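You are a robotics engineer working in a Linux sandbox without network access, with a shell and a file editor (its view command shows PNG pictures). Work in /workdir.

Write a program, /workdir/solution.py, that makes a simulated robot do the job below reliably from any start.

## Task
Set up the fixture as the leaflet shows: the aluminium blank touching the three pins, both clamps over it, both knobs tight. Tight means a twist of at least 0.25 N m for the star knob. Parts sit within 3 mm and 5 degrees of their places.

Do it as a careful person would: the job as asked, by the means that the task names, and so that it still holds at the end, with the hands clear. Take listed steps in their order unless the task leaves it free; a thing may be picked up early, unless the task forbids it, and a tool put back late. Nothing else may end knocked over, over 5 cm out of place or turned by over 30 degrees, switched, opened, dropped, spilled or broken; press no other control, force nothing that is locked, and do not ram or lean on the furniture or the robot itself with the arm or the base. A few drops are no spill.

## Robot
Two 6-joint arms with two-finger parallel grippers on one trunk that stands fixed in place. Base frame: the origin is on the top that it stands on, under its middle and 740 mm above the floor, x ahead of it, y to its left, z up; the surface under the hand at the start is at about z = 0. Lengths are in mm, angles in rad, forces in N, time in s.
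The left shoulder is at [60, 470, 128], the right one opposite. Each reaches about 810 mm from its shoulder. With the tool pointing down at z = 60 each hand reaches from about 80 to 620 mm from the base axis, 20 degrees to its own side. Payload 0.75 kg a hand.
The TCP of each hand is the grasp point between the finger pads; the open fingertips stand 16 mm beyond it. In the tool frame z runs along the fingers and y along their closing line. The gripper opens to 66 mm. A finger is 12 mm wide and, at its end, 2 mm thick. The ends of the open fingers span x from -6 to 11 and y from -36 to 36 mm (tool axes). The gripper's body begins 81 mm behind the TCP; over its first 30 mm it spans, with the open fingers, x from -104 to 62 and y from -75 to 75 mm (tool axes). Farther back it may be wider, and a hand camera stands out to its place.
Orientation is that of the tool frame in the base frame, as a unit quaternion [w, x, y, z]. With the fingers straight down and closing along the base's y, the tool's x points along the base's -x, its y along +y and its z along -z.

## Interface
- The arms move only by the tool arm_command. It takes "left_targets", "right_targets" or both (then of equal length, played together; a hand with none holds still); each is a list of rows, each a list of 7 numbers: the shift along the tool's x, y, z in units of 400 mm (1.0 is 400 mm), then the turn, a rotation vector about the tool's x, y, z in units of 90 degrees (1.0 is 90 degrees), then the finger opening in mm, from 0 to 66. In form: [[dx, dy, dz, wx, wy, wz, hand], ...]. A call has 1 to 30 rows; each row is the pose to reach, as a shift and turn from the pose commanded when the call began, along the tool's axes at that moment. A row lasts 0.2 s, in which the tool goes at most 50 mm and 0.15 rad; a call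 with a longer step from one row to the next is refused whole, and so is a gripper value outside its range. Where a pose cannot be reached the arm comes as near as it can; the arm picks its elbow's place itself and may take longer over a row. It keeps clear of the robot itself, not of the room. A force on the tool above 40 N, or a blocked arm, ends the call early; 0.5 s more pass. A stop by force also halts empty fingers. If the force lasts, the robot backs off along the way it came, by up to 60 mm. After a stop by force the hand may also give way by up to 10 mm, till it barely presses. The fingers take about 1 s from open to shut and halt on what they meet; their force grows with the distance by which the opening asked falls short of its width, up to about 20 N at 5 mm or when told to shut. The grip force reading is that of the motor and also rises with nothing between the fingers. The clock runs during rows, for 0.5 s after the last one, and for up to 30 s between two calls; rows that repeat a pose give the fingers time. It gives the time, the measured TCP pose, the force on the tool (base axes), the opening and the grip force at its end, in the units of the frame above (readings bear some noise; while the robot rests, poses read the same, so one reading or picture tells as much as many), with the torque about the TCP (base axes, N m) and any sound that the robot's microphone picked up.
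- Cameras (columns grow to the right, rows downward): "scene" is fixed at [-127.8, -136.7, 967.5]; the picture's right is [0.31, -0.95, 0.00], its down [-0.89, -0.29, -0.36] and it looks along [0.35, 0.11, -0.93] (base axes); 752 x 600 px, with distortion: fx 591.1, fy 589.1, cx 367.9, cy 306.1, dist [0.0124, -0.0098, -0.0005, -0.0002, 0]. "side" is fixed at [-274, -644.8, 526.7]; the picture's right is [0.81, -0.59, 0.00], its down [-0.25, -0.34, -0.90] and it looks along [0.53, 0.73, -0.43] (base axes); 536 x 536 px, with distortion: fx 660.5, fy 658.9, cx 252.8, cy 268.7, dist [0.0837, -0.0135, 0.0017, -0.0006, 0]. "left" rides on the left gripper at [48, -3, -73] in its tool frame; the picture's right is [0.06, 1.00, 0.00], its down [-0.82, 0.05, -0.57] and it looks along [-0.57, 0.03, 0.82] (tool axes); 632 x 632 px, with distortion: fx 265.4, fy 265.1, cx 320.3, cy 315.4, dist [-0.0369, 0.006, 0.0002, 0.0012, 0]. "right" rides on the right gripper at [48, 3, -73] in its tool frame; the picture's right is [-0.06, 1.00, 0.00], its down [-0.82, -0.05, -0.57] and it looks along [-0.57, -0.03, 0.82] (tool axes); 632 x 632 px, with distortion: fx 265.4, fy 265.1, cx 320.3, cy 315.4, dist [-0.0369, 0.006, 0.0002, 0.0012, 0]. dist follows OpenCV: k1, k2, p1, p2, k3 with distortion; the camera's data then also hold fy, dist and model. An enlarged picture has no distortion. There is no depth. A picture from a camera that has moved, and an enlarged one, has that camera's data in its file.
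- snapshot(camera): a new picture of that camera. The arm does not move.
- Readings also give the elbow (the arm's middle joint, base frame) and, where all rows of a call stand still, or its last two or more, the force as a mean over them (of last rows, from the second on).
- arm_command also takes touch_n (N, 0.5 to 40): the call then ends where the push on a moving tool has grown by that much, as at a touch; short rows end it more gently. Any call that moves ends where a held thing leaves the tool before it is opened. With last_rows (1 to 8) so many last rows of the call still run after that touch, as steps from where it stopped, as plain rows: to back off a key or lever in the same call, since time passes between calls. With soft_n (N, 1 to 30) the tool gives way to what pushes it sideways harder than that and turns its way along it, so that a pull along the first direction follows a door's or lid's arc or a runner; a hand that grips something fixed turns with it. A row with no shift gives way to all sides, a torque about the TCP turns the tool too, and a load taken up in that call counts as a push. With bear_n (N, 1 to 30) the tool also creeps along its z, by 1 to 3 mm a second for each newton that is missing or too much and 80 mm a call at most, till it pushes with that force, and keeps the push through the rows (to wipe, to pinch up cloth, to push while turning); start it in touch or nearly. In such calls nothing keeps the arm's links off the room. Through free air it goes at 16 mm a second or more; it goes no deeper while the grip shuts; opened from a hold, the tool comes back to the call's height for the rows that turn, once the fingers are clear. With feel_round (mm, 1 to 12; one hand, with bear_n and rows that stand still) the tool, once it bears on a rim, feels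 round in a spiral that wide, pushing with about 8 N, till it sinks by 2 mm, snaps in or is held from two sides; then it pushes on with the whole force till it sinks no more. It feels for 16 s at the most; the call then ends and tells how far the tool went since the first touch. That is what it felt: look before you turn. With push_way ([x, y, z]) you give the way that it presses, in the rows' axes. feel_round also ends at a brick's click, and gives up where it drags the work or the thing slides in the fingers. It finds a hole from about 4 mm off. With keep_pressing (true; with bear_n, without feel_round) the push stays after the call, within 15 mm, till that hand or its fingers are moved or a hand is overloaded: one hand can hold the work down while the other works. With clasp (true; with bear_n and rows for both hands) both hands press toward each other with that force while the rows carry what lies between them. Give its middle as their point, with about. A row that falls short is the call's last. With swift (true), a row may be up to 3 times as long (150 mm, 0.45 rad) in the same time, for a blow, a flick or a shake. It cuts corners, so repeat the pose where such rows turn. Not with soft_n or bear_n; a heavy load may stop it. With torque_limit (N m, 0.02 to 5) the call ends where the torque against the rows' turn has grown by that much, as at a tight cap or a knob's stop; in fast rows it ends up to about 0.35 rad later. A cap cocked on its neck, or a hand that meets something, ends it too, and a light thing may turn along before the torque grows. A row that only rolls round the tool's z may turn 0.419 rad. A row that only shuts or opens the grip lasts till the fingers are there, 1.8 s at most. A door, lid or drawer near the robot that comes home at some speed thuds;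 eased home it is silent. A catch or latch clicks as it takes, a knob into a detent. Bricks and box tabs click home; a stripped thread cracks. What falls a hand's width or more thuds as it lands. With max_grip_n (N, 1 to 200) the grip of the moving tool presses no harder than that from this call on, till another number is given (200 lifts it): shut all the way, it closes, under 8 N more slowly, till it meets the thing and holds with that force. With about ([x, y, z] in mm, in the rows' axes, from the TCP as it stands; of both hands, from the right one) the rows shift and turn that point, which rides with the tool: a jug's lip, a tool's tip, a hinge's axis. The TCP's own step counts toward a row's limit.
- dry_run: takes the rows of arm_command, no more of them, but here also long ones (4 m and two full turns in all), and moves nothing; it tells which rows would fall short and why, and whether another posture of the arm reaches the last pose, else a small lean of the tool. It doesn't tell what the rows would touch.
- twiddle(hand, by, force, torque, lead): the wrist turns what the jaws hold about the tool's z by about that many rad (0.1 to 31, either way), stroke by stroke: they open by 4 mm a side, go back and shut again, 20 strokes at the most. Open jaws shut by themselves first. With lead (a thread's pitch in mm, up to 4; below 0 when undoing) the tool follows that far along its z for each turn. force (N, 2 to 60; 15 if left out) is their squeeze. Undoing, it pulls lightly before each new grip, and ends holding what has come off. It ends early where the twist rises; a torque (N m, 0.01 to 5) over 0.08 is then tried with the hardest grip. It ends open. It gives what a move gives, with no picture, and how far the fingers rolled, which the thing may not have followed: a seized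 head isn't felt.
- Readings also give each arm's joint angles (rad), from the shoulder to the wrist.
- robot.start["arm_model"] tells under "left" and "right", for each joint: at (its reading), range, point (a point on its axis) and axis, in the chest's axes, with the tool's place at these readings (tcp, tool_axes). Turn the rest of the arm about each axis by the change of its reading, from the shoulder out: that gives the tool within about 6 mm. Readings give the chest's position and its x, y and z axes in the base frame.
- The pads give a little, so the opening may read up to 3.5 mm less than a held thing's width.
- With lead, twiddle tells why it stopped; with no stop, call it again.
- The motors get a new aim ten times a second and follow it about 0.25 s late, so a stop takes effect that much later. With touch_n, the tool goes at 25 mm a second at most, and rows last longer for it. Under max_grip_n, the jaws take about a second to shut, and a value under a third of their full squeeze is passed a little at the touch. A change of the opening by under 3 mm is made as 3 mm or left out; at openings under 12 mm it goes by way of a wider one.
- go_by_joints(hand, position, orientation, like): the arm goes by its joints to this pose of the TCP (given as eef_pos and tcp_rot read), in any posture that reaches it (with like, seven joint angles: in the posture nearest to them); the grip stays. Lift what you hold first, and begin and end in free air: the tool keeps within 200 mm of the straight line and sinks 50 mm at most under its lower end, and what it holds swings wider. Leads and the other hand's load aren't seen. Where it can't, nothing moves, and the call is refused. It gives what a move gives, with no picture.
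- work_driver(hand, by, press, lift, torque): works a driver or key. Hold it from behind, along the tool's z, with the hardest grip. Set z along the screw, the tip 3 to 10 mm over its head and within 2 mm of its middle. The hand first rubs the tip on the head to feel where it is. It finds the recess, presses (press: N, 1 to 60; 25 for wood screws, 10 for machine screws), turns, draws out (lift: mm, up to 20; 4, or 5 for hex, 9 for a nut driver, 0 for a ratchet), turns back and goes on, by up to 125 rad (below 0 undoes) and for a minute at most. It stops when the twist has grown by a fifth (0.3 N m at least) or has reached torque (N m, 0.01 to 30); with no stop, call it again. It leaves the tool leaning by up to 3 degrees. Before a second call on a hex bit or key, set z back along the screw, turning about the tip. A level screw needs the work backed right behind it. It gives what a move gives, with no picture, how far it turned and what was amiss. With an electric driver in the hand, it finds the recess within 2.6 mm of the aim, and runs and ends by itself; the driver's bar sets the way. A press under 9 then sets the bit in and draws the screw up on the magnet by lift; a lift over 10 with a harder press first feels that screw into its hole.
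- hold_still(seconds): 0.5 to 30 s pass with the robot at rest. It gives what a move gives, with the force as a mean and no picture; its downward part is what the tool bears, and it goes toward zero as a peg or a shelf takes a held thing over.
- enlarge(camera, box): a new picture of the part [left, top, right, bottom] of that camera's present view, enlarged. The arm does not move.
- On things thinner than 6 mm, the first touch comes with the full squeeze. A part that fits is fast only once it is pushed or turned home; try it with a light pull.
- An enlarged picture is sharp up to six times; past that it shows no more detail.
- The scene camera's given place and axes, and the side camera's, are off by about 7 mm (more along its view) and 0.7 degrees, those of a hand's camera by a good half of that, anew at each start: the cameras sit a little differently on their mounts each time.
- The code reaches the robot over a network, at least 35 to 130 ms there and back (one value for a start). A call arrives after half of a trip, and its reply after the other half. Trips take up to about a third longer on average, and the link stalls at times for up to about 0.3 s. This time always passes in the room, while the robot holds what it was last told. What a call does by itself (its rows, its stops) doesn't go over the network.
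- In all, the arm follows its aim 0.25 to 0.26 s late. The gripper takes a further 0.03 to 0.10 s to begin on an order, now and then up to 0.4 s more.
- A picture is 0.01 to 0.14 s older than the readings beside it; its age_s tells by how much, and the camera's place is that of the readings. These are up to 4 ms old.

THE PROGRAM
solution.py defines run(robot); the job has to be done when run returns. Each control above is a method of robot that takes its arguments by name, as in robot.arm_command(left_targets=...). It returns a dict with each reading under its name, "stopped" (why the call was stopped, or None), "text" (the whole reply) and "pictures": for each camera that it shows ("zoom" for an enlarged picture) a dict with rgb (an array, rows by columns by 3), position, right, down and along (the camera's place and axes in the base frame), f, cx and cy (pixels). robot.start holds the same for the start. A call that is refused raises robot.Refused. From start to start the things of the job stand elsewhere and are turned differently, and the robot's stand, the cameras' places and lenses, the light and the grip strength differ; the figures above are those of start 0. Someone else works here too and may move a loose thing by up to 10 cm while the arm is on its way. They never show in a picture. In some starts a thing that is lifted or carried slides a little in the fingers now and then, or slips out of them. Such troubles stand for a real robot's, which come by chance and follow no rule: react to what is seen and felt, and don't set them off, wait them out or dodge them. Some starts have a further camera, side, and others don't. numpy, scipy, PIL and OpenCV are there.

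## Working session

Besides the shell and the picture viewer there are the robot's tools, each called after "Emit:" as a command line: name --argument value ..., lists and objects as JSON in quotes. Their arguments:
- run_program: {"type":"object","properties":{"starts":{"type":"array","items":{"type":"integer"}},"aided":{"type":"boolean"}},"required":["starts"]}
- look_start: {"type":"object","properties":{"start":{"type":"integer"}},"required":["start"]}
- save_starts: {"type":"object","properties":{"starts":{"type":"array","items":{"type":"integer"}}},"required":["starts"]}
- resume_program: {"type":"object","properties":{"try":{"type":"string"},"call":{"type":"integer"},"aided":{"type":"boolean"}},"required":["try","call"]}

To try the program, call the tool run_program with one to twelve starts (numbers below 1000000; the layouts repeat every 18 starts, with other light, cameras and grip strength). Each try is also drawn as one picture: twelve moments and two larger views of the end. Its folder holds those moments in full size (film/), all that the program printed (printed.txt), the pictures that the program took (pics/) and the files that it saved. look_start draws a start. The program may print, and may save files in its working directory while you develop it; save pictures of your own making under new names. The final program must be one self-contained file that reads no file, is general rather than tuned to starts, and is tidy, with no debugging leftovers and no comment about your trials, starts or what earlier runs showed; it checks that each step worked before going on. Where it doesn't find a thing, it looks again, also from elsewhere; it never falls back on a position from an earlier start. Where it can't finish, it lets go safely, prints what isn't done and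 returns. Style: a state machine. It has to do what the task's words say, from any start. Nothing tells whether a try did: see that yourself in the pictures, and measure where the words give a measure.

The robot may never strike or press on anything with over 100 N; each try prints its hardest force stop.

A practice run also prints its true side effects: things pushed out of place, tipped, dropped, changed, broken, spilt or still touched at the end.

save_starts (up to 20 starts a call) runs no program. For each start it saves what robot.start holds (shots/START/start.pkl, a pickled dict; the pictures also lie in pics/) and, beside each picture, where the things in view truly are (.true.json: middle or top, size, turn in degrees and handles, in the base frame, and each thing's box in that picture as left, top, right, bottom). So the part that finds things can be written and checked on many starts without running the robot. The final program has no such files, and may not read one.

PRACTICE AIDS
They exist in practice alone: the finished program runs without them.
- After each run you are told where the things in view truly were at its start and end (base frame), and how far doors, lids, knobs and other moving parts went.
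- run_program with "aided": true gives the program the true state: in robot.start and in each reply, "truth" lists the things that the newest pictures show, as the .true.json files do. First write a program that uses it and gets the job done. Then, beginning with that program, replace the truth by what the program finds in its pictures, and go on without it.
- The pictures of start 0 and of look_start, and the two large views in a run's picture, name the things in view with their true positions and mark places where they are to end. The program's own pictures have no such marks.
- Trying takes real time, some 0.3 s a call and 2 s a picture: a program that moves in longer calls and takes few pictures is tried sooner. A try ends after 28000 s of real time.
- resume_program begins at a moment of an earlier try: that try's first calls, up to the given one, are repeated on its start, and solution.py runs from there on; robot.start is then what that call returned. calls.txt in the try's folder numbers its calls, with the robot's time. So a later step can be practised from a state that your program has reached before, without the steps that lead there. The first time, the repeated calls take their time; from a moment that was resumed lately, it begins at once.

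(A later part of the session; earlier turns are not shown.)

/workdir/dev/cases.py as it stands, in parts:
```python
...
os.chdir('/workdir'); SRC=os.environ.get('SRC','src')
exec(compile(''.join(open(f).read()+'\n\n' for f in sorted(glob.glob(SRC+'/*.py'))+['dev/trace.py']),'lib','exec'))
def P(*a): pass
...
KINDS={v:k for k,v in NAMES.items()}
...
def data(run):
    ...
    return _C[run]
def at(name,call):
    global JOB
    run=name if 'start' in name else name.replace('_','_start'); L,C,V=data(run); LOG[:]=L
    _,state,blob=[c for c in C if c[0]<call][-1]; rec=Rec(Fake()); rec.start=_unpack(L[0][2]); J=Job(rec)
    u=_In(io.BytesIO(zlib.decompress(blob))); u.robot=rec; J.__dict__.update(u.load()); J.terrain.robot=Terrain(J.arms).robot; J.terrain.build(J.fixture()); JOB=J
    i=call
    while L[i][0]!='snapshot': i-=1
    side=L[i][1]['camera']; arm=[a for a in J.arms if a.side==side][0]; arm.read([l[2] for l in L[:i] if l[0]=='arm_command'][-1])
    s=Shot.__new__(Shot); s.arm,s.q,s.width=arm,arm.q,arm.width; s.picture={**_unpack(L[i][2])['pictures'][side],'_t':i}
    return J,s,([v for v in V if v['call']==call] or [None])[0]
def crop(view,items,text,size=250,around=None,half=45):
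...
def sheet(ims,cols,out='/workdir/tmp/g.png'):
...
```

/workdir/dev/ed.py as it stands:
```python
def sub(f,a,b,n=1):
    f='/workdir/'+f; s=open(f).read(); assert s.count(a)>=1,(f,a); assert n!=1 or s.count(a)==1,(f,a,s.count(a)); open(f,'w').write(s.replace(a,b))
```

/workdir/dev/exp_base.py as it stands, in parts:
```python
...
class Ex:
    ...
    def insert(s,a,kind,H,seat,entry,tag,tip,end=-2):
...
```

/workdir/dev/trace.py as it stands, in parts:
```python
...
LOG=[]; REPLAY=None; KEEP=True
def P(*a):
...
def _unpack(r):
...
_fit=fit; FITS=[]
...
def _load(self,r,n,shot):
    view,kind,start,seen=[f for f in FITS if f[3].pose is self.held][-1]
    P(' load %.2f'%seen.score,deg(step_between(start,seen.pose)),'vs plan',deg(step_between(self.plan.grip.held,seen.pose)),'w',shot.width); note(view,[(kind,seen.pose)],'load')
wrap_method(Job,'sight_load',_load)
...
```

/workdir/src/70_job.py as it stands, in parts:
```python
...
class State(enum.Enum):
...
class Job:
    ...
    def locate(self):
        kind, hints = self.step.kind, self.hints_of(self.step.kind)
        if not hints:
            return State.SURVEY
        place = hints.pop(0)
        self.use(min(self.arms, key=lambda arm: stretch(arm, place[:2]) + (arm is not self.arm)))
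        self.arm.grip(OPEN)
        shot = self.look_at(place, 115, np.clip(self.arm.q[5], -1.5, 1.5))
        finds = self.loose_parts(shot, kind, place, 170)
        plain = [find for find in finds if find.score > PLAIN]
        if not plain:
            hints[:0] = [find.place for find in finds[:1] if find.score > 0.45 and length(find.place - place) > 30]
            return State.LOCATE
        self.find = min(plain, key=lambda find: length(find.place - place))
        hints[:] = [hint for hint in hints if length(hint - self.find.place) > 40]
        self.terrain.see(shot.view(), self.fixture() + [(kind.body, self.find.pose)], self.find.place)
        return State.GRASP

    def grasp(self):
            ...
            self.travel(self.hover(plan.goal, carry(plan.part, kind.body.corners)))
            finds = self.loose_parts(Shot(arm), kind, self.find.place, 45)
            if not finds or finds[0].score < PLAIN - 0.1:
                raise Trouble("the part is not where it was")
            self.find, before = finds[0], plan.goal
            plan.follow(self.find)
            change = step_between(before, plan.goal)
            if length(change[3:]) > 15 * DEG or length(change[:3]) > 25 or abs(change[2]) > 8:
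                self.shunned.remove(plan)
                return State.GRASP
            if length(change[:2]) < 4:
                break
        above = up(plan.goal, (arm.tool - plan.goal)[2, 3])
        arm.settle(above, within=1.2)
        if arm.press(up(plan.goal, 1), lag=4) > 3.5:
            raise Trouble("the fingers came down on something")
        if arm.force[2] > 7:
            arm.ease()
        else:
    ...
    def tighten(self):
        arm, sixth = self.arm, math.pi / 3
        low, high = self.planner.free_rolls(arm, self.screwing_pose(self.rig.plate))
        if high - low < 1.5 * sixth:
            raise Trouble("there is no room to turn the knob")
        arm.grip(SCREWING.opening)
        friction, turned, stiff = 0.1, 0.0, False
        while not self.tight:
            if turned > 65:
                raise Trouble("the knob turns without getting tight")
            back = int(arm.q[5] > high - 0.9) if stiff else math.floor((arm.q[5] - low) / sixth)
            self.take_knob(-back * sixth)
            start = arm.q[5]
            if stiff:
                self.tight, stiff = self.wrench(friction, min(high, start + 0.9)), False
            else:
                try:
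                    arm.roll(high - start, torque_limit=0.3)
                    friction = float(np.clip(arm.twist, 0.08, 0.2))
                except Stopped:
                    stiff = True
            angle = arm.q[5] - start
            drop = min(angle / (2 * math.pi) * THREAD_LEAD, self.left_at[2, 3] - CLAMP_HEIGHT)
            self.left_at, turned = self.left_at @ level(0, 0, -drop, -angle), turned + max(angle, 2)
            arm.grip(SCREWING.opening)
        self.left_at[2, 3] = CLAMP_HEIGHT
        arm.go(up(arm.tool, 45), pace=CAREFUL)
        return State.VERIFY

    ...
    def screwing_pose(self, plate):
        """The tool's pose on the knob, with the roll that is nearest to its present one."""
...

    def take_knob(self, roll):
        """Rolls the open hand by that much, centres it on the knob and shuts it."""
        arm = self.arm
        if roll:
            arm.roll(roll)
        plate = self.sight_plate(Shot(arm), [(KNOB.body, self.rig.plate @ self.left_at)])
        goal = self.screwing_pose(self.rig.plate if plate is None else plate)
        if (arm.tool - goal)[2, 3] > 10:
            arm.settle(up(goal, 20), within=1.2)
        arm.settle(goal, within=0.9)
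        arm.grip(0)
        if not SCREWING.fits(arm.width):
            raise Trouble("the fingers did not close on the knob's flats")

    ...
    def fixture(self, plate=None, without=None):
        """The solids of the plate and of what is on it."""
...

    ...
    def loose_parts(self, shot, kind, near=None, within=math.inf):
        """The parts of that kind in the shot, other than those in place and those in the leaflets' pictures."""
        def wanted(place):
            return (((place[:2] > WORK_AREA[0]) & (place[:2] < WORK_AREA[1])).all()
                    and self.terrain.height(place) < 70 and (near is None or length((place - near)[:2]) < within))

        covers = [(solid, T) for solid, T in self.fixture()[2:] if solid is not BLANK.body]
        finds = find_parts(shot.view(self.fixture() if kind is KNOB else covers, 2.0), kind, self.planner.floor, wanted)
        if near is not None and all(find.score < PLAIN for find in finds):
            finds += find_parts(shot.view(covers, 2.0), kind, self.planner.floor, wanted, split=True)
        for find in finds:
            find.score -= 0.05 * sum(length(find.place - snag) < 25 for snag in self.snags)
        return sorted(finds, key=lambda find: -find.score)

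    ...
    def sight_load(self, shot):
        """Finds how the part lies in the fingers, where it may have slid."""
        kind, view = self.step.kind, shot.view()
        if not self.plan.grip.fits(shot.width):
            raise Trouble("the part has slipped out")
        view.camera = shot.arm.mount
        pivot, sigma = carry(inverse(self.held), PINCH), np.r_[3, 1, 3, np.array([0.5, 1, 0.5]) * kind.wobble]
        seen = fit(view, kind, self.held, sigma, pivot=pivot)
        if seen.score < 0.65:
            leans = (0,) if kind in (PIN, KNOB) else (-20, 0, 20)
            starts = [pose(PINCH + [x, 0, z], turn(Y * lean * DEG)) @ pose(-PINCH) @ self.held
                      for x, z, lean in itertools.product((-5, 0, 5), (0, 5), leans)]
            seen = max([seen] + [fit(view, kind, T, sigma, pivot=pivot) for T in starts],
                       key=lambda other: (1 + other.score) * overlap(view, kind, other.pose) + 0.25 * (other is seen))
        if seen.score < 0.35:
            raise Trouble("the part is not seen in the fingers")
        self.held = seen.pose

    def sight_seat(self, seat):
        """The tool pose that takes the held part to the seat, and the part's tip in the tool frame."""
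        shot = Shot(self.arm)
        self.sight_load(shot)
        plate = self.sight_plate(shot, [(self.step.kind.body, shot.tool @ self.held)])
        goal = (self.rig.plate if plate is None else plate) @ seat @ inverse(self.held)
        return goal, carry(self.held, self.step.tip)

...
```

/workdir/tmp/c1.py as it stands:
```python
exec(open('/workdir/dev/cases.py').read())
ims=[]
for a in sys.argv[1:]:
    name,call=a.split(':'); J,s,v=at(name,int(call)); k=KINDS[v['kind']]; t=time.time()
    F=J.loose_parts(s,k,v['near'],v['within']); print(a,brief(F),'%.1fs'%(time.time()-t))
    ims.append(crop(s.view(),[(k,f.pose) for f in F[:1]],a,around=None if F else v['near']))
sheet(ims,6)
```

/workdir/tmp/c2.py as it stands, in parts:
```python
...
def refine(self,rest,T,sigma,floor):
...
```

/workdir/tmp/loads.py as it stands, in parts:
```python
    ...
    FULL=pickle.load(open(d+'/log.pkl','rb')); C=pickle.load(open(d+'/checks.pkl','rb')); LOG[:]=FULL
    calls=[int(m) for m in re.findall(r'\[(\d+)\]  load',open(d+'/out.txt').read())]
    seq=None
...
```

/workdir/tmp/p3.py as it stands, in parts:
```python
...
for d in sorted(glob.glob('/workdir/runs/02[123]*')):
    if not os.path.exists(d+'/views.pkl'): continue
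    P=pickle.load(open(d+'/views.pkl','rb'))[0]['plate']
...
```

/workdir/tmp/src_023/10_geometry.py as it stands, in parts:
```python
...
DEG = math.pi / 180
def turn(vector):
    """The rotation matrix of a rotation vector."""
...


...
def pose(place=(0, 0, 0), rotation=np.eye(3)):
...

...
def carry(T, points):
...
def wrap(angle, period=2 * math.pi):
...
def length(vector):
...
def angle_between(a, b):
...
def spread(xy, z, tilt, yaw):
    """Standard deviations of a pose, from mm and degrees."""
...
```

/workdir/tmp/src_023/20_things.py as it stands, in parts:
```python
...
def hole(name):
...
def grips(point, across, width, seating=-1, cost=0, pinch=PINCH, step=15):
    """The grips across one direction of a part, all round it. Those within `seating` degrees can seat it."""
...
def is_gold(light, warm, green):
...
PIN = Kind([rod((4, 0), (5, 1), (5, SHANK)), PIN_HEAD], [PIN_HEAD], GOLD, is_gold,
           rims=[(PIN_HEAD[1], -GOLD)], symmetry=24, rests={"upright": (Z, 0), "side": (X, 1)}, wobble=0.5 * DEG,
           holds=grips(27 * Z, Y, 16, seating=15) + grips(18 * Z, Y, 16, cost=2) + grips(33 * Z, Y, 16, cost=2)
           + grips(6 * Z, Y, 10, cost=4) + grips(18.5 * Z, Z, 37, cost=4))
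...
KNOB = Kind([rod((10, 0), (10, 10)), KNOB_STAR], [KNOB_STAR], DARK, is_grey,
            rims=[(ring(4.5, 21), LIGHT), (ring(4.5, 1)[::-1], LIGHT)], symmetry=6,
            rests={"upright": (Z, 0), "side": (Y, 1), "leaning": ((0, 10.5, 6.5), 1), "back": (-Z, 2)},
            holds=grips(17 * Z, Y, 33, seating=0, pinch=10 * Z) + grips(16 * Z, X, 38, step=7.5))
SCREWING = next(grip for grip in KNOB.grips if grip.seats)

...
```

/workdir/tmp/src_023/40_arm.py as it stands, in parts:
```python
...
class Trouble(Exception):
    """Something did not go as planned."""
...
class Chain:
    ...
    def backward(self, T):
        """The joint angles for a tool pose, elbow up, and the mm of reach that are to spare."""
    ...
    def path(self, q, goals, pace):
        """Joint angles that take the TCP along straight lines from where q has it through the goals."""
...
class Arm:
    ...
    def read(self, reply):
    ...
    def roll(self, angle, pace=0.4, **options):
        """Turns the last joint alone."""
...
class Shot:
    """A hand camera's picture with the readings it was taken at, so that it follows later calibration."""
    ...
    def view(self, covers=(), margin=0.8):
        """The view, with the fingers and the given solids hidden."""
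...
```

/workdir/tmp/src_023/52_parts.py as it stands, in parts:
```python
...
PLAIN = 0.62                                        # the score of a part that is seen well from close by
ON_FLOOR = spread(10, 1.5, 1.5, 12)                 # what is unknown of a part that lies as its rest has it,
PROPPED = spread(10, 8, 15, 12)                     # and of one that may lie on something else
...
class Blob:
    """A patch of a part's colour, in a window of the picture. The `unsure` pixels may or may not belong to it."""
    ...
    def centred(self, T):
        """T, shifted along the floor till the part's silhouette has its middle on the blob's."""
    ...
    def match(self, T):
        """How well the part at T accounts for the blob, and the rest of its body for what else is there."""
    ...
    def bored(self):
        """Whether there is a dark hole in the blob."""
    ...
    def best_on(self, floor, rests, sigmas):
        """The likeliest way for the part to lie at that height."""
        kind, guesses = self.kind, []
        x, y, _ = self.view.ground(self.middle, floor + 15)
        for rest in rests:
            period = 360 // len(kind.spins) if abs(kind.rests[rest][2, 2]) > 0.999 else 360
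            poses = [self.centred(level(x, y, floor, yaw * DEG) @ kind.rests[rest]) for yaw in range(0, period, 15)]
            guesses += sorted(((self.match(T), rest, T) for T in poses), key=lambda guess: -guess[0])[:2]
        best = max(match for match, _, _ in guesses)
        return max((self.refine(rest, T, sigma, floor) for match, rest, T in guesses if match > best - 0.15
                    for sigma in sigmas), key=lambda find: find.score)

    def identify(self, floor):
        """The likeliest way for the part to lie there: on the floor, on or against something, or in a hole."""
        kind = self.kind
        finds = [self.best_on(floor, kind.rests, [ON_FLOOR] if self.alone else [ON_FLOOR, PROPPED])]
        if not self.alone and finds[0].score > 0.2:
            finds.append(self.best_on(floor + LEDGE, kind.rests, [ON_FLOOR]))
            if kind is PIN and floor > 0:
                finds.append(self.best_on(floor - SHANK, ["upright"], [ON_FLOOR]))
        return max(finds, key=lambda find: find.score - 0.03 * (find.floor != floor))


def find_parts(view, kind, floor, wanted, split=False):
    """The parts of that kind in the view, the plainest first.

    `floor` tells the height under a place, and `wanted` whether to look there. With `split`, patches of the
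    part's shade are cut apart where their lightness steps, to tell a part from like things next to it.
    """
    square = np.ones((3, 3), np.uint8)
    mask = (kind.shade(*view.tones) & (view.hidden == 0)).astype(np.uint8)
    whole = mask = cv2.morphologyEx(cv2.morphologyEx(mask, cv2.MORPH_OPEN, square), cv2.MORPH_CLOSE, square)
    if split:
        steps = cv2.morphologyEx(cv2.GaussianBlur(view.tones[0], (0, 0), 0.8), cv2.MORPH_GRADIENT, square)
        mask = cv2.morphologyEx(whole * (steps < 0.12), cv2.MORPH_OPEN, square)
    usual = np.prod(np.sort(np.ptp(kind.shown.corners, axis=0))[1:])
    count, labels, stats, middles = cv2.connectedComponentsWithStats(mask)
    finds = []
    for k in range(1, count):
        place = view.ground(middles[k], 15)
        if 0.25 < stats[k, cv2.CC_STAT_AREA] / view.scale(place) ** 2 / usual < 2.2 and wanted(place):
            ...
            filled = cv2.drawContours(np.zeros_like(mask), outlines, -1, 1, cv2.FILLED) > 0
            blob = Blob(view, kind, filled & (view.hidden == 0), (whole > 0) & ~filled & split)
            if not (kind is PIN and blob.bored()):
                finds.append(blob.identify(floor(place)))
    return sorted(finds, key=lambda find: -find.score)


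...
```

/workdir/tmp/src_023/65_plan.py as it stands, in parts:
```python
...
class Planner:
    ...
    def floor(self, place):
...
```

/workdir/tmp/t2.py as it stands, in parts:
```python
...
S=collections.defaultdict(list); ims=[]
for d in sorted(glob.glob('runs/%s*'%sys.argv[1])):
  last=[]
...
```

View /workdir/tmp/g.png

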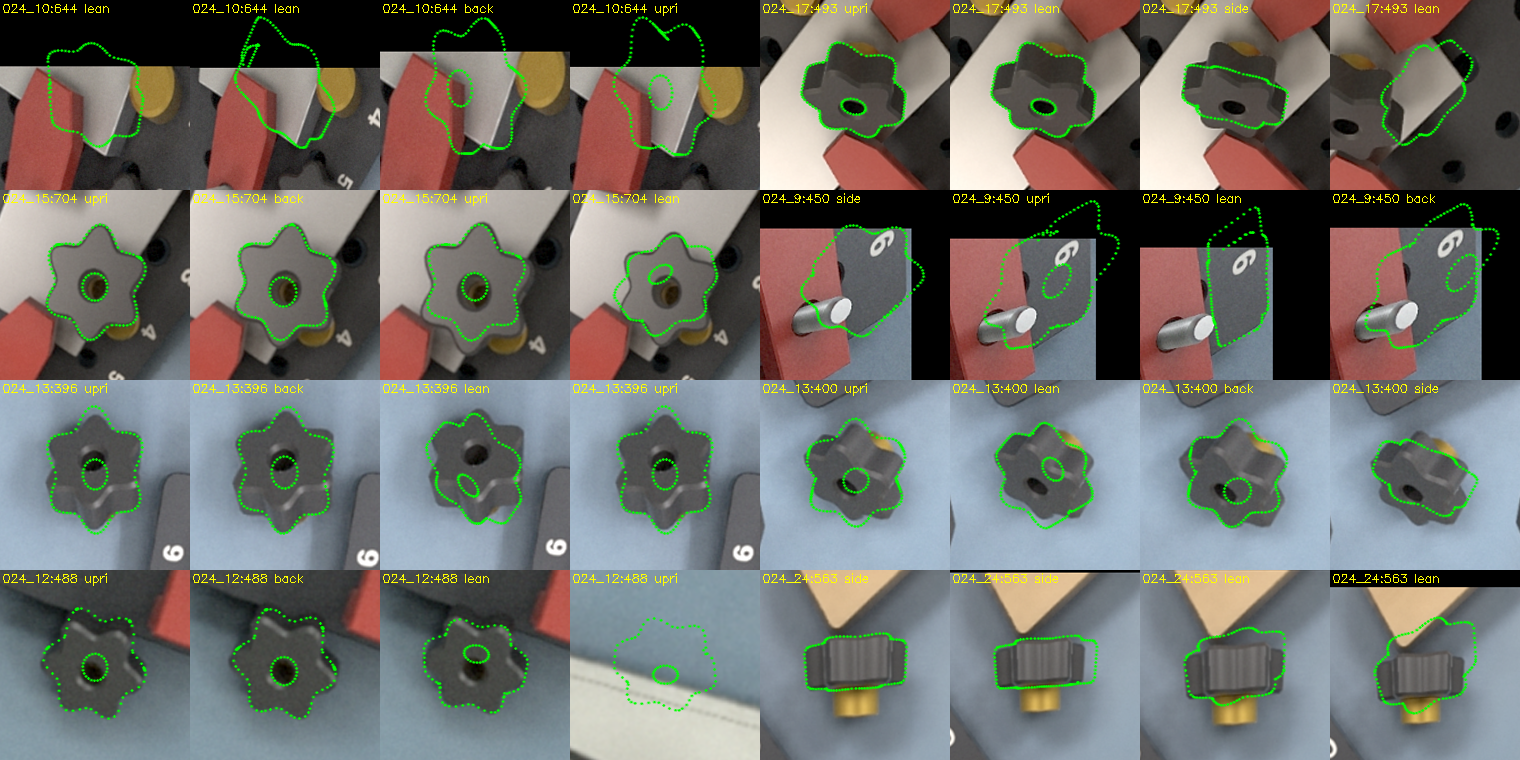

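```bash
cd /workdir && cat > tmp/c3.py <<'E'
exec(open('/workdir/dev/cases.py').read())
ims=[]; rng=np.random.default_rng(0)
for a,c in [('024_13:396',(395,-146,16)),('024_13:400',(395,-146,16)),('024_12:488',(357,-77,16)),('024_12:493',(357,-77,16)),('024_10:644',(282,-8,32)),('024_15:704',(316,43,51)),('024_9:450',(292,-83,7)),('024_17:493',(303,-51,52))]:
    name,call=a.split(':'); J,s,v=at(name,int(call)); view=s.view(); R=[]
    for i in range(260):
        tilt=rng.choice([0,0,25,45,58,180]); Rm=turn(Z*rng.uniform(0,6.3))@turn(Y*tilt*DEG)@turn(Z*rng.uniform(0,6.3))
        R.append(_fit(view,KNOB,pose(np.array(c)-Rm@KNOB.middle+rng.normal(size=3)*[2,2,0],Rm),spread(10,4,15,15),(5,3,1.5,.8,.5),pivot=KNOB.middle))
    R.sort(key=lambda r:-r.score); print(a,[(round(r.score,2),round(angle_between(r.pose[:3,2],Z)/DEG),round(wrap(math.atan2(r.pose[2,1],r.pose[2,0]),60*DEG)/DEG),int(carry(r.pose,KNOB.middle)[2])) for r in R[:5]],round(R[60].score,2))
    ims.append(crop(view,[(KNOB,R[0].pose)],a,190,half=30))
sheet(ims,8)
E
python3 tmp/c3.py
```

```text
024_13:396 [(0.86, 39, 6, 17), (0.86, 39, 6, 17), (0.86, 39, 6, 17), (0.86, 39, 6, 17), (0.86, 39, 6, 17)] 0.54
024_13:400 [(0.89, 39, 7, 17), (0.89, 39, 7, 17), (0.89, 39, 6, 17), (0.89, 39, 6, 17), (0.89, 39, 6, 17)] 0.44
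024_12:488 [(0.82, 22, 16, 17), (0.82, 22, 15, 17), (0.82, 22, 13, 17), (0.82, 22, 15, 17), (0.82, 22, 15, 17)] 0.8
024_12:493 [(0.8, 22, 21, 17), (0.8, 22, 21, 17), (0.8, 22, 23, 17), (0.8, 22, 21, 17), (0.8, 22, 22, 17)] 0.78
024_10:644 [(0.42, 12, -7, 38), (0.41, 12, -7, 38), (0.41, 13, -7, 38), (0.4, 12, -7, 38), (0.39, 14, -11, 38)] 0.31
024_15:704 [(0.61, 171, -28, 51), (0.61, 171, -28, 51), (0.61, 171, -27, 51), (0.59, 172, -28, 51), (0.57, 170, -22, 51)] 0.47
024_9:450 [(0.99, 179, -14, 7), (0.99, 179, -15, 7), (0.99, 179, -15, 7), (0.99, 179, -15, 7), (0.99, 179, -14, 7)] 0.86
024_17:493 [(0.77, 43, -22, 52), (0.77, 43, -22, 52), (0.77, 43, -23, 52), (0.77, 43, -23, 52), (0.77, 43, -22, 52)] 0.46
```

```bash
cd /workdir && python3 - <<'E'
import sys; sys.path.insert(0,'dev')
from ed import sub
sub('src/20_things.py','''"leaning": ((0, 10.5, 6.5), 1), "back": (-Z, 2)},
            holds=grips(17 * Z, Y, 33, seating=0, pinch=10 * Z) + grips(16 * Z, X, 38, step=7.5))
''','''"back": (-Z, 2),
                   "on one lobe": ((5, 0, 6), 1), "on two lobes": ((0, 5, 6), 1)},
            holds=grips(17 * Z, Y, 33, seating=0, cost=4, pinch=10 * Z) + grips(16 * Z, X, 38, seating=15, step=7.5))
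''')
sub('src/70_job.py','''            back = int(arm.q[5] > high - 0.9) if stiff else math.floor((arm.q[5] - low) / sixth)
            self.take_knob(-back * sixth)
''','''            roll = arm.chain.backward(self.screwing_pose(self.rig.plate))[0][5]
            back = int(roll > high - 0.9) if stiff else math.floor((roll - low) / sixth)
            self.take_knob(roll - back * sixth)
''')
sub('src/70_job.py','''        """Rolls the open hand by that much, centres it on the knob and shuts it."""
        arm = self.arm
        if roll:
            arm.roll(roll)
''','''        """Turns the open hand to that roll, centres it on the knob and shuts it."""
        arm = self.arm
        if abs(roll - arm.q[5]) > 0.2:
            arm.roll(roll - arm.q[5])
''')
sub('src/70_job.py','leans = (0,) if kind in (PIN, KNOB) else','leans = (0,) if kind is PIN else')
sub('src/70_job.py','''        """Finds how the part lies in the fingers, where it may have slid."""''','''        """Finds how the part lies in the fingers, where it may have slid. Tells whether that could be seen."""''')
sub('src/70_job.py','''        if seen.score < 0.35:
            raise Trouble("the part is not seen in the fingers")
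        self.held = seen.pose
''','''        if seen.score < 0.35:
            return False
        self.held = seen.pose
        return True
''')
sub('src/70_job.py','''        shot = Shot(self.arm)
        self.sight_load(shot)
        plate =''','''        shot = Shot(self.arm)
        if not self.sight_load(shot):
            raise Trouble("the part is not seen in the fingers")
        plate =''')
sub('src/70_job.py','''                self.shunned.remove(plan)
                return State.GRASP
''','''                return State.GRASP
''')
sub('src/70_job.py','''        finds = find_parts(shot.view(self.fixture() if kind is KNOB else covers, 2.0), kind, self.planner.floor, wanted)
        if near is not None and all(find.score < PLAIN for find in finds):
            finds += find_parts(shot.view(covers, 2.0), kind, self.planner.floor, wanted, split=True)
''','''        search = functools.partial(find_parts, kind=kind, floor=self.planner.floor, wanted=wanted, former=self.find)
        finds = search(shot.view(self.fixture() if kind is KNOB else covers, 2.0))
        if near is not None and all(find.score < PLAIN for find in finds):
            finds += search(shot.view(covers, 2.0), split=True)
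''')
sub('src/52_parts.py','''            guesses += sorted(((self.match(T), rest, T) for T in poses), key=lambda guess: -guess[0])[:2]
''','''            matches = np.array([self.match(T) for T in poses])
            peaks = matches * (matches >= np.roll(matches, 1)) * (matches >= np.roll(matches, -1))
            guesses += [(matches[k], rest, poses[k]) for k in {*np.argsort(-matches)[:2], *np.argsort(-peaks)[:2]}]
''')
sub('src/52_parts.py','''    def identify(self, floor):
        """The likeliest way for the part to lie there: on the floor, on or against something, or in a hole."""
        kind = self.kind
        finds = [self.best_on(floor, kind.rests, [ON_FLOOR] if self.alone else [ON_FLOOR, PROPPED])]
''','''    def identify(self, floor, former):
        """The likeliest way for the part to lie there: on the floor, on or against something, in a hole, or as before."""
        kind = self.kind
        finds = [self.best_on(floor, kind.rests, [ON_FLOOR] if self.alone and kind is not KNOB else [ON_FLOOR, PROPPED])]
        if former is not None:
            finds.append(self.refine(former.rest, self.centred(former.pose), PROPPED, former.floor))
''')
sub('src/52_parts.py','def find_parts(view, kind, floor, wanted, split=False):','def find_parts(view, kind, floor, wanted, former=None, split=False):')
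sub('src/52_parts.py','blob.identify(floor(place))','blob.identify(floor(place), former)')
sub('src/52_parts.py','''    `floor` tells the height under a place, and `wanted` whether to look there. With `split`, patches of the
    part's shade are cut apart where their lightness steps, to tell a part from like things next to it.
''','''    `floor` tells the height under a place, `wanted` whether to look there, and `former` how the part was last
    seen. With `split`, patches are cut apart where their lightness steps, to tell a part from like things beside it.
''')
sub('dev/trace.py',"view,kind,start,seen=[f for f in FITS if f[3].pose is self.held][-1]","view,kind,start,seen=([f for f in FITS if f[3].pose is self.held] or FITS[:1])[-1]")
sub('dev/trace.py',"""P(' load %.2f'%seen.score,""","""P(' load %.2f'%seen.score if r else ' !! load unseen',""")
E
python3 tmp/c2.py 024_10:644 024_17:493 024_15:704 024_9:450 024_13:396 024_13:400 024_12:488 024_24:563 024_11:504 024_11:529 | cut -c1-200
```

```text
024_10:644 [('on t', 322, -30, 35, '0.55 m0.77 e0.40'), ('on o', 324, -30, 35, '0.54 m0.75 e0.41'), ('back', 325, -26, 22, '0.52 m0.78 e0.26'), ('on t', 316, -33, 54, '0.51 m0.73 e0.37')]
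024_17:493 [('on t', 303, -51, 53, '0.70 m0.81 e0.77'), ('upri', 303, -51, 52, '0.62 m0.81 e0.84'), ('on o', 303, -51, 52, '0.59 m0.81 e0.85'), ('side', 303, -51, 52, '0.59 m0.87 e0.28')]
024_15:704 [('upri', 316, 43, 51, '0.67 m0.83 e0.52'), ('back', 315, 43, 42, '0.61 m0.82 e0.44'), ('on t', 316, 44, 53, '0.59 m0.82 e0.38'), ('on o', 316, 43, 54, '0.59 m0.81 e0.40')]
024_9:450 [('on t', 262, 88, 35, '0.66 m0.83 e0.58'), ('side', 262, 86, 35, '0.66 m0.90 e0.54'), ('on o', 260, 91, 35, '0.63 m0.88 e0.52'), ('upri', 262, 93, 34, '0.56 m0.82 e0.38')]
024_13:396 [('on o', 396, -147, 18, '0.83 m0.92 e0.85'), ('upri', 396, -147, 18, '0.82 m0.93 e0.85'), ('on t', 396, -147, 18, '0.80 m0.93 e0.85'), ('back', 396, -146, 17, '0.60 m0.87 e0.56')]
024_13:400 [('on o', 394, -146, 18, '0.89 m0.97 e0.86'), ('upri', 394, -146, 18, '0.88 m0.97 e0.88'), ('on t', 394, -146, 18, '0.85 m0.97 e0.88'), ('back', 396, -146, 7, '0.60 m0.86 e0.34')]
024_12:488 [('upri', 358, -78, 17, '0.85 m0.95 e0.87'), ('on o', 357, -78, 18, '0.82 m0.95 e0.86'), ('on t', 357, -78, 18, '0.81 m0.95 e0.85'), ('back', 357, -78, 16, '0.67 m0.92 e0.60')]
024_24:563 [('side', 274, 192, 16, '0.76 m0.90 e0.69'), ('side', 277, 191, 35, '0.59 m0.78 e0.50')]
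024_11:504 [('left', 402, -10, 16, '0.85 m0.93 e0.98'), ('heel', 388, 5, 35, '0.57 m0.74 e0.53'), ('left', 403, -4, 31, '0.52 m0.77 e0.28'), ('heel', 381, 15, 54, '0.45 m0.66 e0.32')]
024_11:529 [('left', 402, -10, 16, '0.86 m0.94 e0.99'), ('heel', 385, 9, 41, '0.60 m0.77 e0.71'), ('left', 403, -4, 31, '0.53 m0.80 e0.25'), ('upri', 401, -13, 7, '0.45 m0.63 e0.29')]
```

```bash
cd /workdir && python3 - <<'E'
import sys; sys.path.insert(0,'dev')
from ed import sub
sub('src/52_parts.py','''            blob = Blob(view, kind, filled & (view.hidden == 0), (whole > 0) & ~filled & split)
            if not (kind is PIN and blob.bored()):
''','''            blob = Blob(view, kind, filled & (view.hidden == 0), unsure & ~filled)
            if not (kind is PIN and blob.bored() or kind is KNOB and split and not blob.bored()):
''')
sub('src/52_parts.py','''    usual = np.prod(''','''    unsure = split & (whole > 0) | (kind is KNOB) & is_gold(*view.tones)         # a knob's hub is of brass
    usual = np.prod(''')
E
python3 tmp/c1.py 024_10:644 024_17:493 024_15:704 024_9:450 024_9:458 024_24:563; cat > tmp/c4.py <<'E'
# regression: re-run all finds of a kind in these runs, and compare the best score with the logged one
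exec(open('/workdir/dev/cases.py').read())
import re
kind=sys.argv[1]; ims=[]; S=[]; t=time.time()
for d in sorted(sum([glob.glob('runs/%s*'%p) for p in sys.argv[2:]],[])):
    if not os.path.exists(d+'/views.pkl'): continue
    run=d[5:]; V=[v for v in data(run)[2] if v['kind']==kind]; lines=[l for l in open(d+'/out.txt') if ' parts '+kind in l]
    for v,l in zip(V,lines):
        old=eval(l[l.index('[',5):]); J,s,_=at(run,v['call'] if v['near'] is not None else v['call']+1)
        if v['near'] is None:
            s.picture=list(_unpack(LOG[v['shot']['index']][2])['pictures'].values())[0]; s.picture['_t']=0; s.arm=[a for a in J.arms if a.side==v['shot']['side']][0]; s.q=s.arm.chain.backward(v['shot']['tool'])[0]; s.width=v['shot']['width']
        F=[f for f in J.loose_parts(s,KINDS[kind],v['near'],v['within'] or math.inf) if f.score>0.4]
        for f in F:
            o=[o for o in old if length(np.array(o[1:3])-f.place[:2])<14]; S.append((f.score,o[0][4] if o else 0))
            if (not o and f.score>0.55) or o and max(o[0][4],f.score)>0.6 and (abs(o[0][4]-f.score)>0.1 or o[0][0]!=f.rest or abs(o[0][3]-f.place[2])>3): ims.append(crop(s.view(),[(f.kind,f.pose)],'%s:%d %s %.2f<%.2f'%(run[1:3]+run[9:],v['call'],f.rest[:4],f.score,o[0][4] if o else 0),170,half=f.kind.radius+12))
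        for o in old:
            if o[4]>0.6 and not any(length(np.array(o[1:3])-f.place[:2])<14 for f in F): print('lost',run,v['call'],o)
print(len(S),len(ims),'t %d'%(time.time()-t))
if ims: sheet(ims[:45],9,'/workdir/tmp/g_%s.png'%kind)
E
(python3 tmp/c4.py pin 023 > tmp/o1.txt 2>&1; python3 tmp/c4.py clamp 023 >> tmp/o1.txt 2>&1 ) & python3 tmp/c4.py knob 022 023; wait; cat tmp/o1.txt
```

```text
024_10:644 [('upright', 282, -11, 51, 0.51, 35.0), ('on two lobes', 360, 23, 35, 0.35, 16.0)] 1.0s
024_17:493 [('on two lobes', 265, 6, 53, 0.41, 35.0)] 0.6s
024_15:704 [] 0.1s
024_9:450 [('back', 292, -83, 7, 0.64, 0.0)] 0.3s
024_9:458 [] 0.0s
024_24:563 [('side', 274, 192, 16, 0.76, 0.0)] 0.5s
248 6 t 180
lost 023_start41 101 ('upright', 258, 140, 25, 0.85, 0.0)
lost 023_start49 39 ('side', 161, 196, 8, 0.86, 0.0)
lost 023_start68 39 ('upright', 324, 367, 25, 0.62, 0.0)
136 3 t 43
89 1 t 60
```

```bash
cd /workdir && ls && wc -l src/*.py && cat dev/build.sh && cat src/52_parts.py
```

```text
dev
pics
runs
shots
solution.py
src
start0
tmp
   13 src/00_head.py
  164 src/10_geometry.py
  188 src/20_things.py
  154 src/30_view.py
  230 src/40_arm.py
   71 src/50_plate.py
  145 src/52_parts.py
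   72 src/55_rig.py
   74 src/60_terrain.py
  248 src/65_plan.py
  474 src/70_job.py
 1833 total
#!/bin/bash
cd /workdir; (for f in src/*.py "$@"; do cat $f; echo; echo; done) > solution.py
# ---------------------------------------------------------------- finding the parts

WORK_AREA = np.array([[-20, -560], [620, 560]])
LEDGE = 19.0                                        # about the height of the rack and of the blank
PLAIN = 0.62                                        # the score of a part that is seen well from close by
ON_FLOOR = spread(10, 1.5, 1.5, 12)                 # what is unknown of a part that lies as its rest has it,
PROPPED = spread(10, 8, 15, 12)                     # and of one that may lie on something else


class Find:
    """A part as it was seen: how it rests, where, on what height, and how well it matched."""

    def __init__(self, kind, rest, T, floor, score):
        self.kind, self.rest, self.pose, self.floor, self.score = kind, rest, T, floor, score
        self.place = carry(T, kind.middle)


class Blob:
    """A patch of a part's colour, in a window of the picture. The `unsure` pixels may or may not belong to it."""

    def __init__(self, view, kind, mask, unsure):
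        self.view, self.kind, self.middle = view, kind, np.array([columns.mean(), rows.mean()])
        self.scale = view.scale(view.ground(self.middle, 15))
        margin = math.ceil(kind.radius * self.scale) + 4
        self.corner = np.array([columns.min(), rows.min()]) - margin
        window = np.s_[rows.min():rows.max() + 2 * margin + 1, columns.min():columns.max() + 2 * margin + 1]
        self.mask, self.open = np.pad(mask, margin)[window], np.pad((view.hidden == 0) & ~unsure, margin)[window]
        self.tones = np.stack([np.pad(tone, margin)[window] for tone in view.tones], -1)
        gap = cv2.distanceTransform((~self.mask).astype(np.uint8), cv2.DIST_L2, 3)
        rim = self.open & (gap > 3) & (gap < 3 + 4 * self.scale)
        self.alone = is_table(*self.tones[rim].T).sum() > 0.8 * rim.sum()
        self.mirrors = kind is KNOB or kind is PIN and not self.alone       # its flanks look like the ground

    def cover(self, solid, T):
        """The silhouette in the window, less the half pixel all round that painting adds."""
        pixels = self.view.project(carry(T, solid.corners)) - self.corner - 0.5
        faces = solid is self.kind.body or not self.mirrors or solid.normals @ T[2, :3] > 0.3
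        painted = solid.paint(np.zeros(self.mask.shape, np.uint8), pixels, self.view.eye(T), faces)
        return cv2.erode(painted, np.ones((2, 2), np.uint8)) > 0

    def centred(self, T):
        """T, shifted along the floor till the part's silhouette has its middle on the blob's."""
        for _ in range(2):
            rows, columns = np.nonzero(self.cover(self.kind.shown, T) & self.open)
            if len(rows):
                z, middle = carry(T, self.kind.middle)[2], self.corner + [columns.mean(), rows.mean()]
                T = shifted(T, self.view.ground(self.middle, z) - self.view.ground(middle, z))
        return T

    def match(self, T):
        """How well the part at T accounts for the blob, and the rest of its body for what else is there."""
        whole, body = self.cover(self.kind.shown, T), self.cover(self.kind.body, T)
        shown, rest = whole & self.open, body & ~whole & self.open
        core = shown & (cv2.erode(whole.astype(np.uint8), disc(CELL)) > 0)
        score = (shown & self.mask).sum() / max((core | self.mask & (whole | ~body)).sum(), 1)
        around = self.open & ~body & ~self.mask
        if rest.any() and around.any():
            light, warm, _ = (self.tones[rest] - np.median(self.tones[around], 0)).T
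            score -= 0.5 * ((abs(warm) < 0.1) & (abs(light) < 0.5)).sum() / body.sum()
        return score * (shown.sum() / max(whole.sum(), 1)) ** 0.25

    def bored(self):
        """Whether there is a dark hole in the blob."""
        inner = cv2.erode(self.mask.astype(np.uint8), np.ones((5, 5), np.uint8)) > 0
        light = self.tones[inner][:, 0]
        return len(light) > 0 and (light < min(np.median(light) - 0.9, -1.3)).mean() > 0.015

    def refine(self, rest, T, sigma, floor):
        """Fits the part to its edges. Lying otherwise than upright, or otherwise than on the floor, counts against it."""
        kind = self.kind
        seen = fit(self.view, kind, T, sigma, (5, 3, 1.5, 0.8, 0.5), pivot=kind.middle)
        gap = carry(seen.pose, kind.body.corners)[:, 2].min() - floor
        oddness = (0.03 * min(kind.turnovers[rest], 1) + 0.05 * (sigma is PROPPED)
                   + 0.03 * max(-gap - 2.5, 0) + 0.006 * max(gap - 2.5, 0) + 0.02 * max(gap - 20, 0))
        return Find(kind, rest, seen.pose, floor, self.match(seen.pose) * (0.6 + 0.4 * seen.score) - oddness)

    def best_on(self, floor, rests, sigmas):
        """The likeliest way for the part to lie at that height."""
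        kind, guesses = self.kind, []
        x, y, _ = self.view.ground(self.middle, floor + 15)
        for rest in rests:
            period = 360 // len(kind.spins) if abs(kind.rests[rest][2, 2]) > 0.999 else 360
            poses = [self.centred(level(x, y, floor, yaw * DEG) @ kind.rests[rest]) for yaw in range(0, period, 15)]
            matches = np.array([self.match(T) for T in poses])
            peaks = matches * (matches >= np.roll(matches, 1)) * (matches >= np.roll(matches, -1))
            guesses += [(matches[k], rest, poses[k]) for k in {*np.argsort(-matches)[:2], *np.argsort(-peaks)[:2]}]
        best = max(match for match, _, _ in guesses)
        return max((self.refine(rest, T, sigma, floor) for match, rest, T in guesses if match > best - 0.15
                    for sigma in sigmas), key=lambda find: find.score)

    def identify(self, floor, former):
        """The likeliest way for the part to lie there: on the floor, on or against something, in a hole, or as before."""
        kind = self.kind
        finds = [self.best_on(floor, kind.rests, [ON_FLOOR] if self.alone and kind is not KNOB else [ON_FLOOR, PROPPED])]
        if former is not None:
            finds.append(self.refine(former.rest, self.centred(former.pose), PROPPED, former.floor))
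        if not self.alone and finds[0].score > 0.2:
            finds.append(self.best_on(floor + LEDGE, kind.rests, [ON_FLOOR]))
            if kind is PIN and floor > 0:
                finds.append(self.best_on(floor - SHANK, ["upright"], [ON_FLOOR]))
        return max(finds, key=lambda find: find.score - 0.03 * (find.floor != floor))


def find_parts(view, kind, floor, wanted, former=None, split=False):
    """The parts of that kind in the view, the plainest first.

    `floor` tells the height under a place, `wanted` whether to look there, and `former` how the part was last
    seen. With `split`, patches are cut apart where their lightness steps, to tell a part from like things beside it.
    """
    square = np.ones((3, 3), np.uint8)
    mask = (kind.shade(*view.tones) & (view.hidden == 0)).astype(np.uint8)
    whole = mask = cv2.morphologyEx(cv2.morphologyEx(mask, cv2.MORPH_OPEN, square), cv2.MORPH_CLOSE, square)
    if split:
        steps = cv2.morphologyEx(cv2.GaussianBlur(view.tones[0], (0, 0), 0.8), cv2.MORPH_GRADIENT, square)
        mask = cv2.morphologyEx(whole * (steps < 0.12), cv2.MORPH_OPEN, square)
    unsure = split & (whole > 0) | (kind is KNOB) & is_gold(*view.tones)         # a knob's hub is of brass
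    usual = np.prod(np.sort(np.ptp(kind.shown.corners, axis=0))[1:])
    count, labels, stats, middles = cv2.connectedComponentsWithStats(mask)
    finds = []
    for k in range(1, count):
        place = view.ground(middles[k], 15)
        if 0.25 < stats[k, cv2.CC_STAT_AREA] / view.scale(place) ** 2 / usual < 2.2 and wanted(place):
            patch = cv2.dilate((labels == k).astype(np.uint8), square, iterations=2 * split) & whole
            outlines = cv2.findContours(patch, cv2.RETR_EXTERNAL, cv2.CHAIN_APPROX_NONE)[0]
            outlines = [cv2.convexHull(np.concatenate(outlines))] if kind is PIN else outlines
            filled = cv2.drawContours(np.zeros_like(mask), outlines, -1, 1, cv2.FILLED) > 0
            blob = Blob(view, kind, filled & (view.hidden == 0), unsure & ~filled)
            if not (kind is PIN and blob.bored() or kind is KNOB and split and not blob.bored()):
                finds.append(blob.identify(floor(place), former))
    return sorted(finds, key=lambda find: -find.score)


def overlap(view, kind, T):
    """How well the part's silhouette matches the pixels of its shade, in and close round it."""
    shown = view.silhouette(kind.shown, T)
    near = (cv2.dilate(shown, disc(10 * view.scale(T[:3, 3]))) > 0) & (view.hidden == 0)
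    shown, shaded = shown[near] > 0, kind.shade(*view.tones)[near]
    return (shown & shaded).sum() / max((shown | shaded).sum(), 1)


def coloured_share(view, kind, T, shade):
    """The share of the part's silhouette that has that shade; NaN if hardly any of it shows."""
    shown = (cv2.erode(view.silhouette(kind.shown, T), np.ones((5, 5), np.uint8)) > 0) & (view.hidden == 0)
    return shade(*view.tones)[shown].mean() if shown.sum() > 30 else math.nan
```

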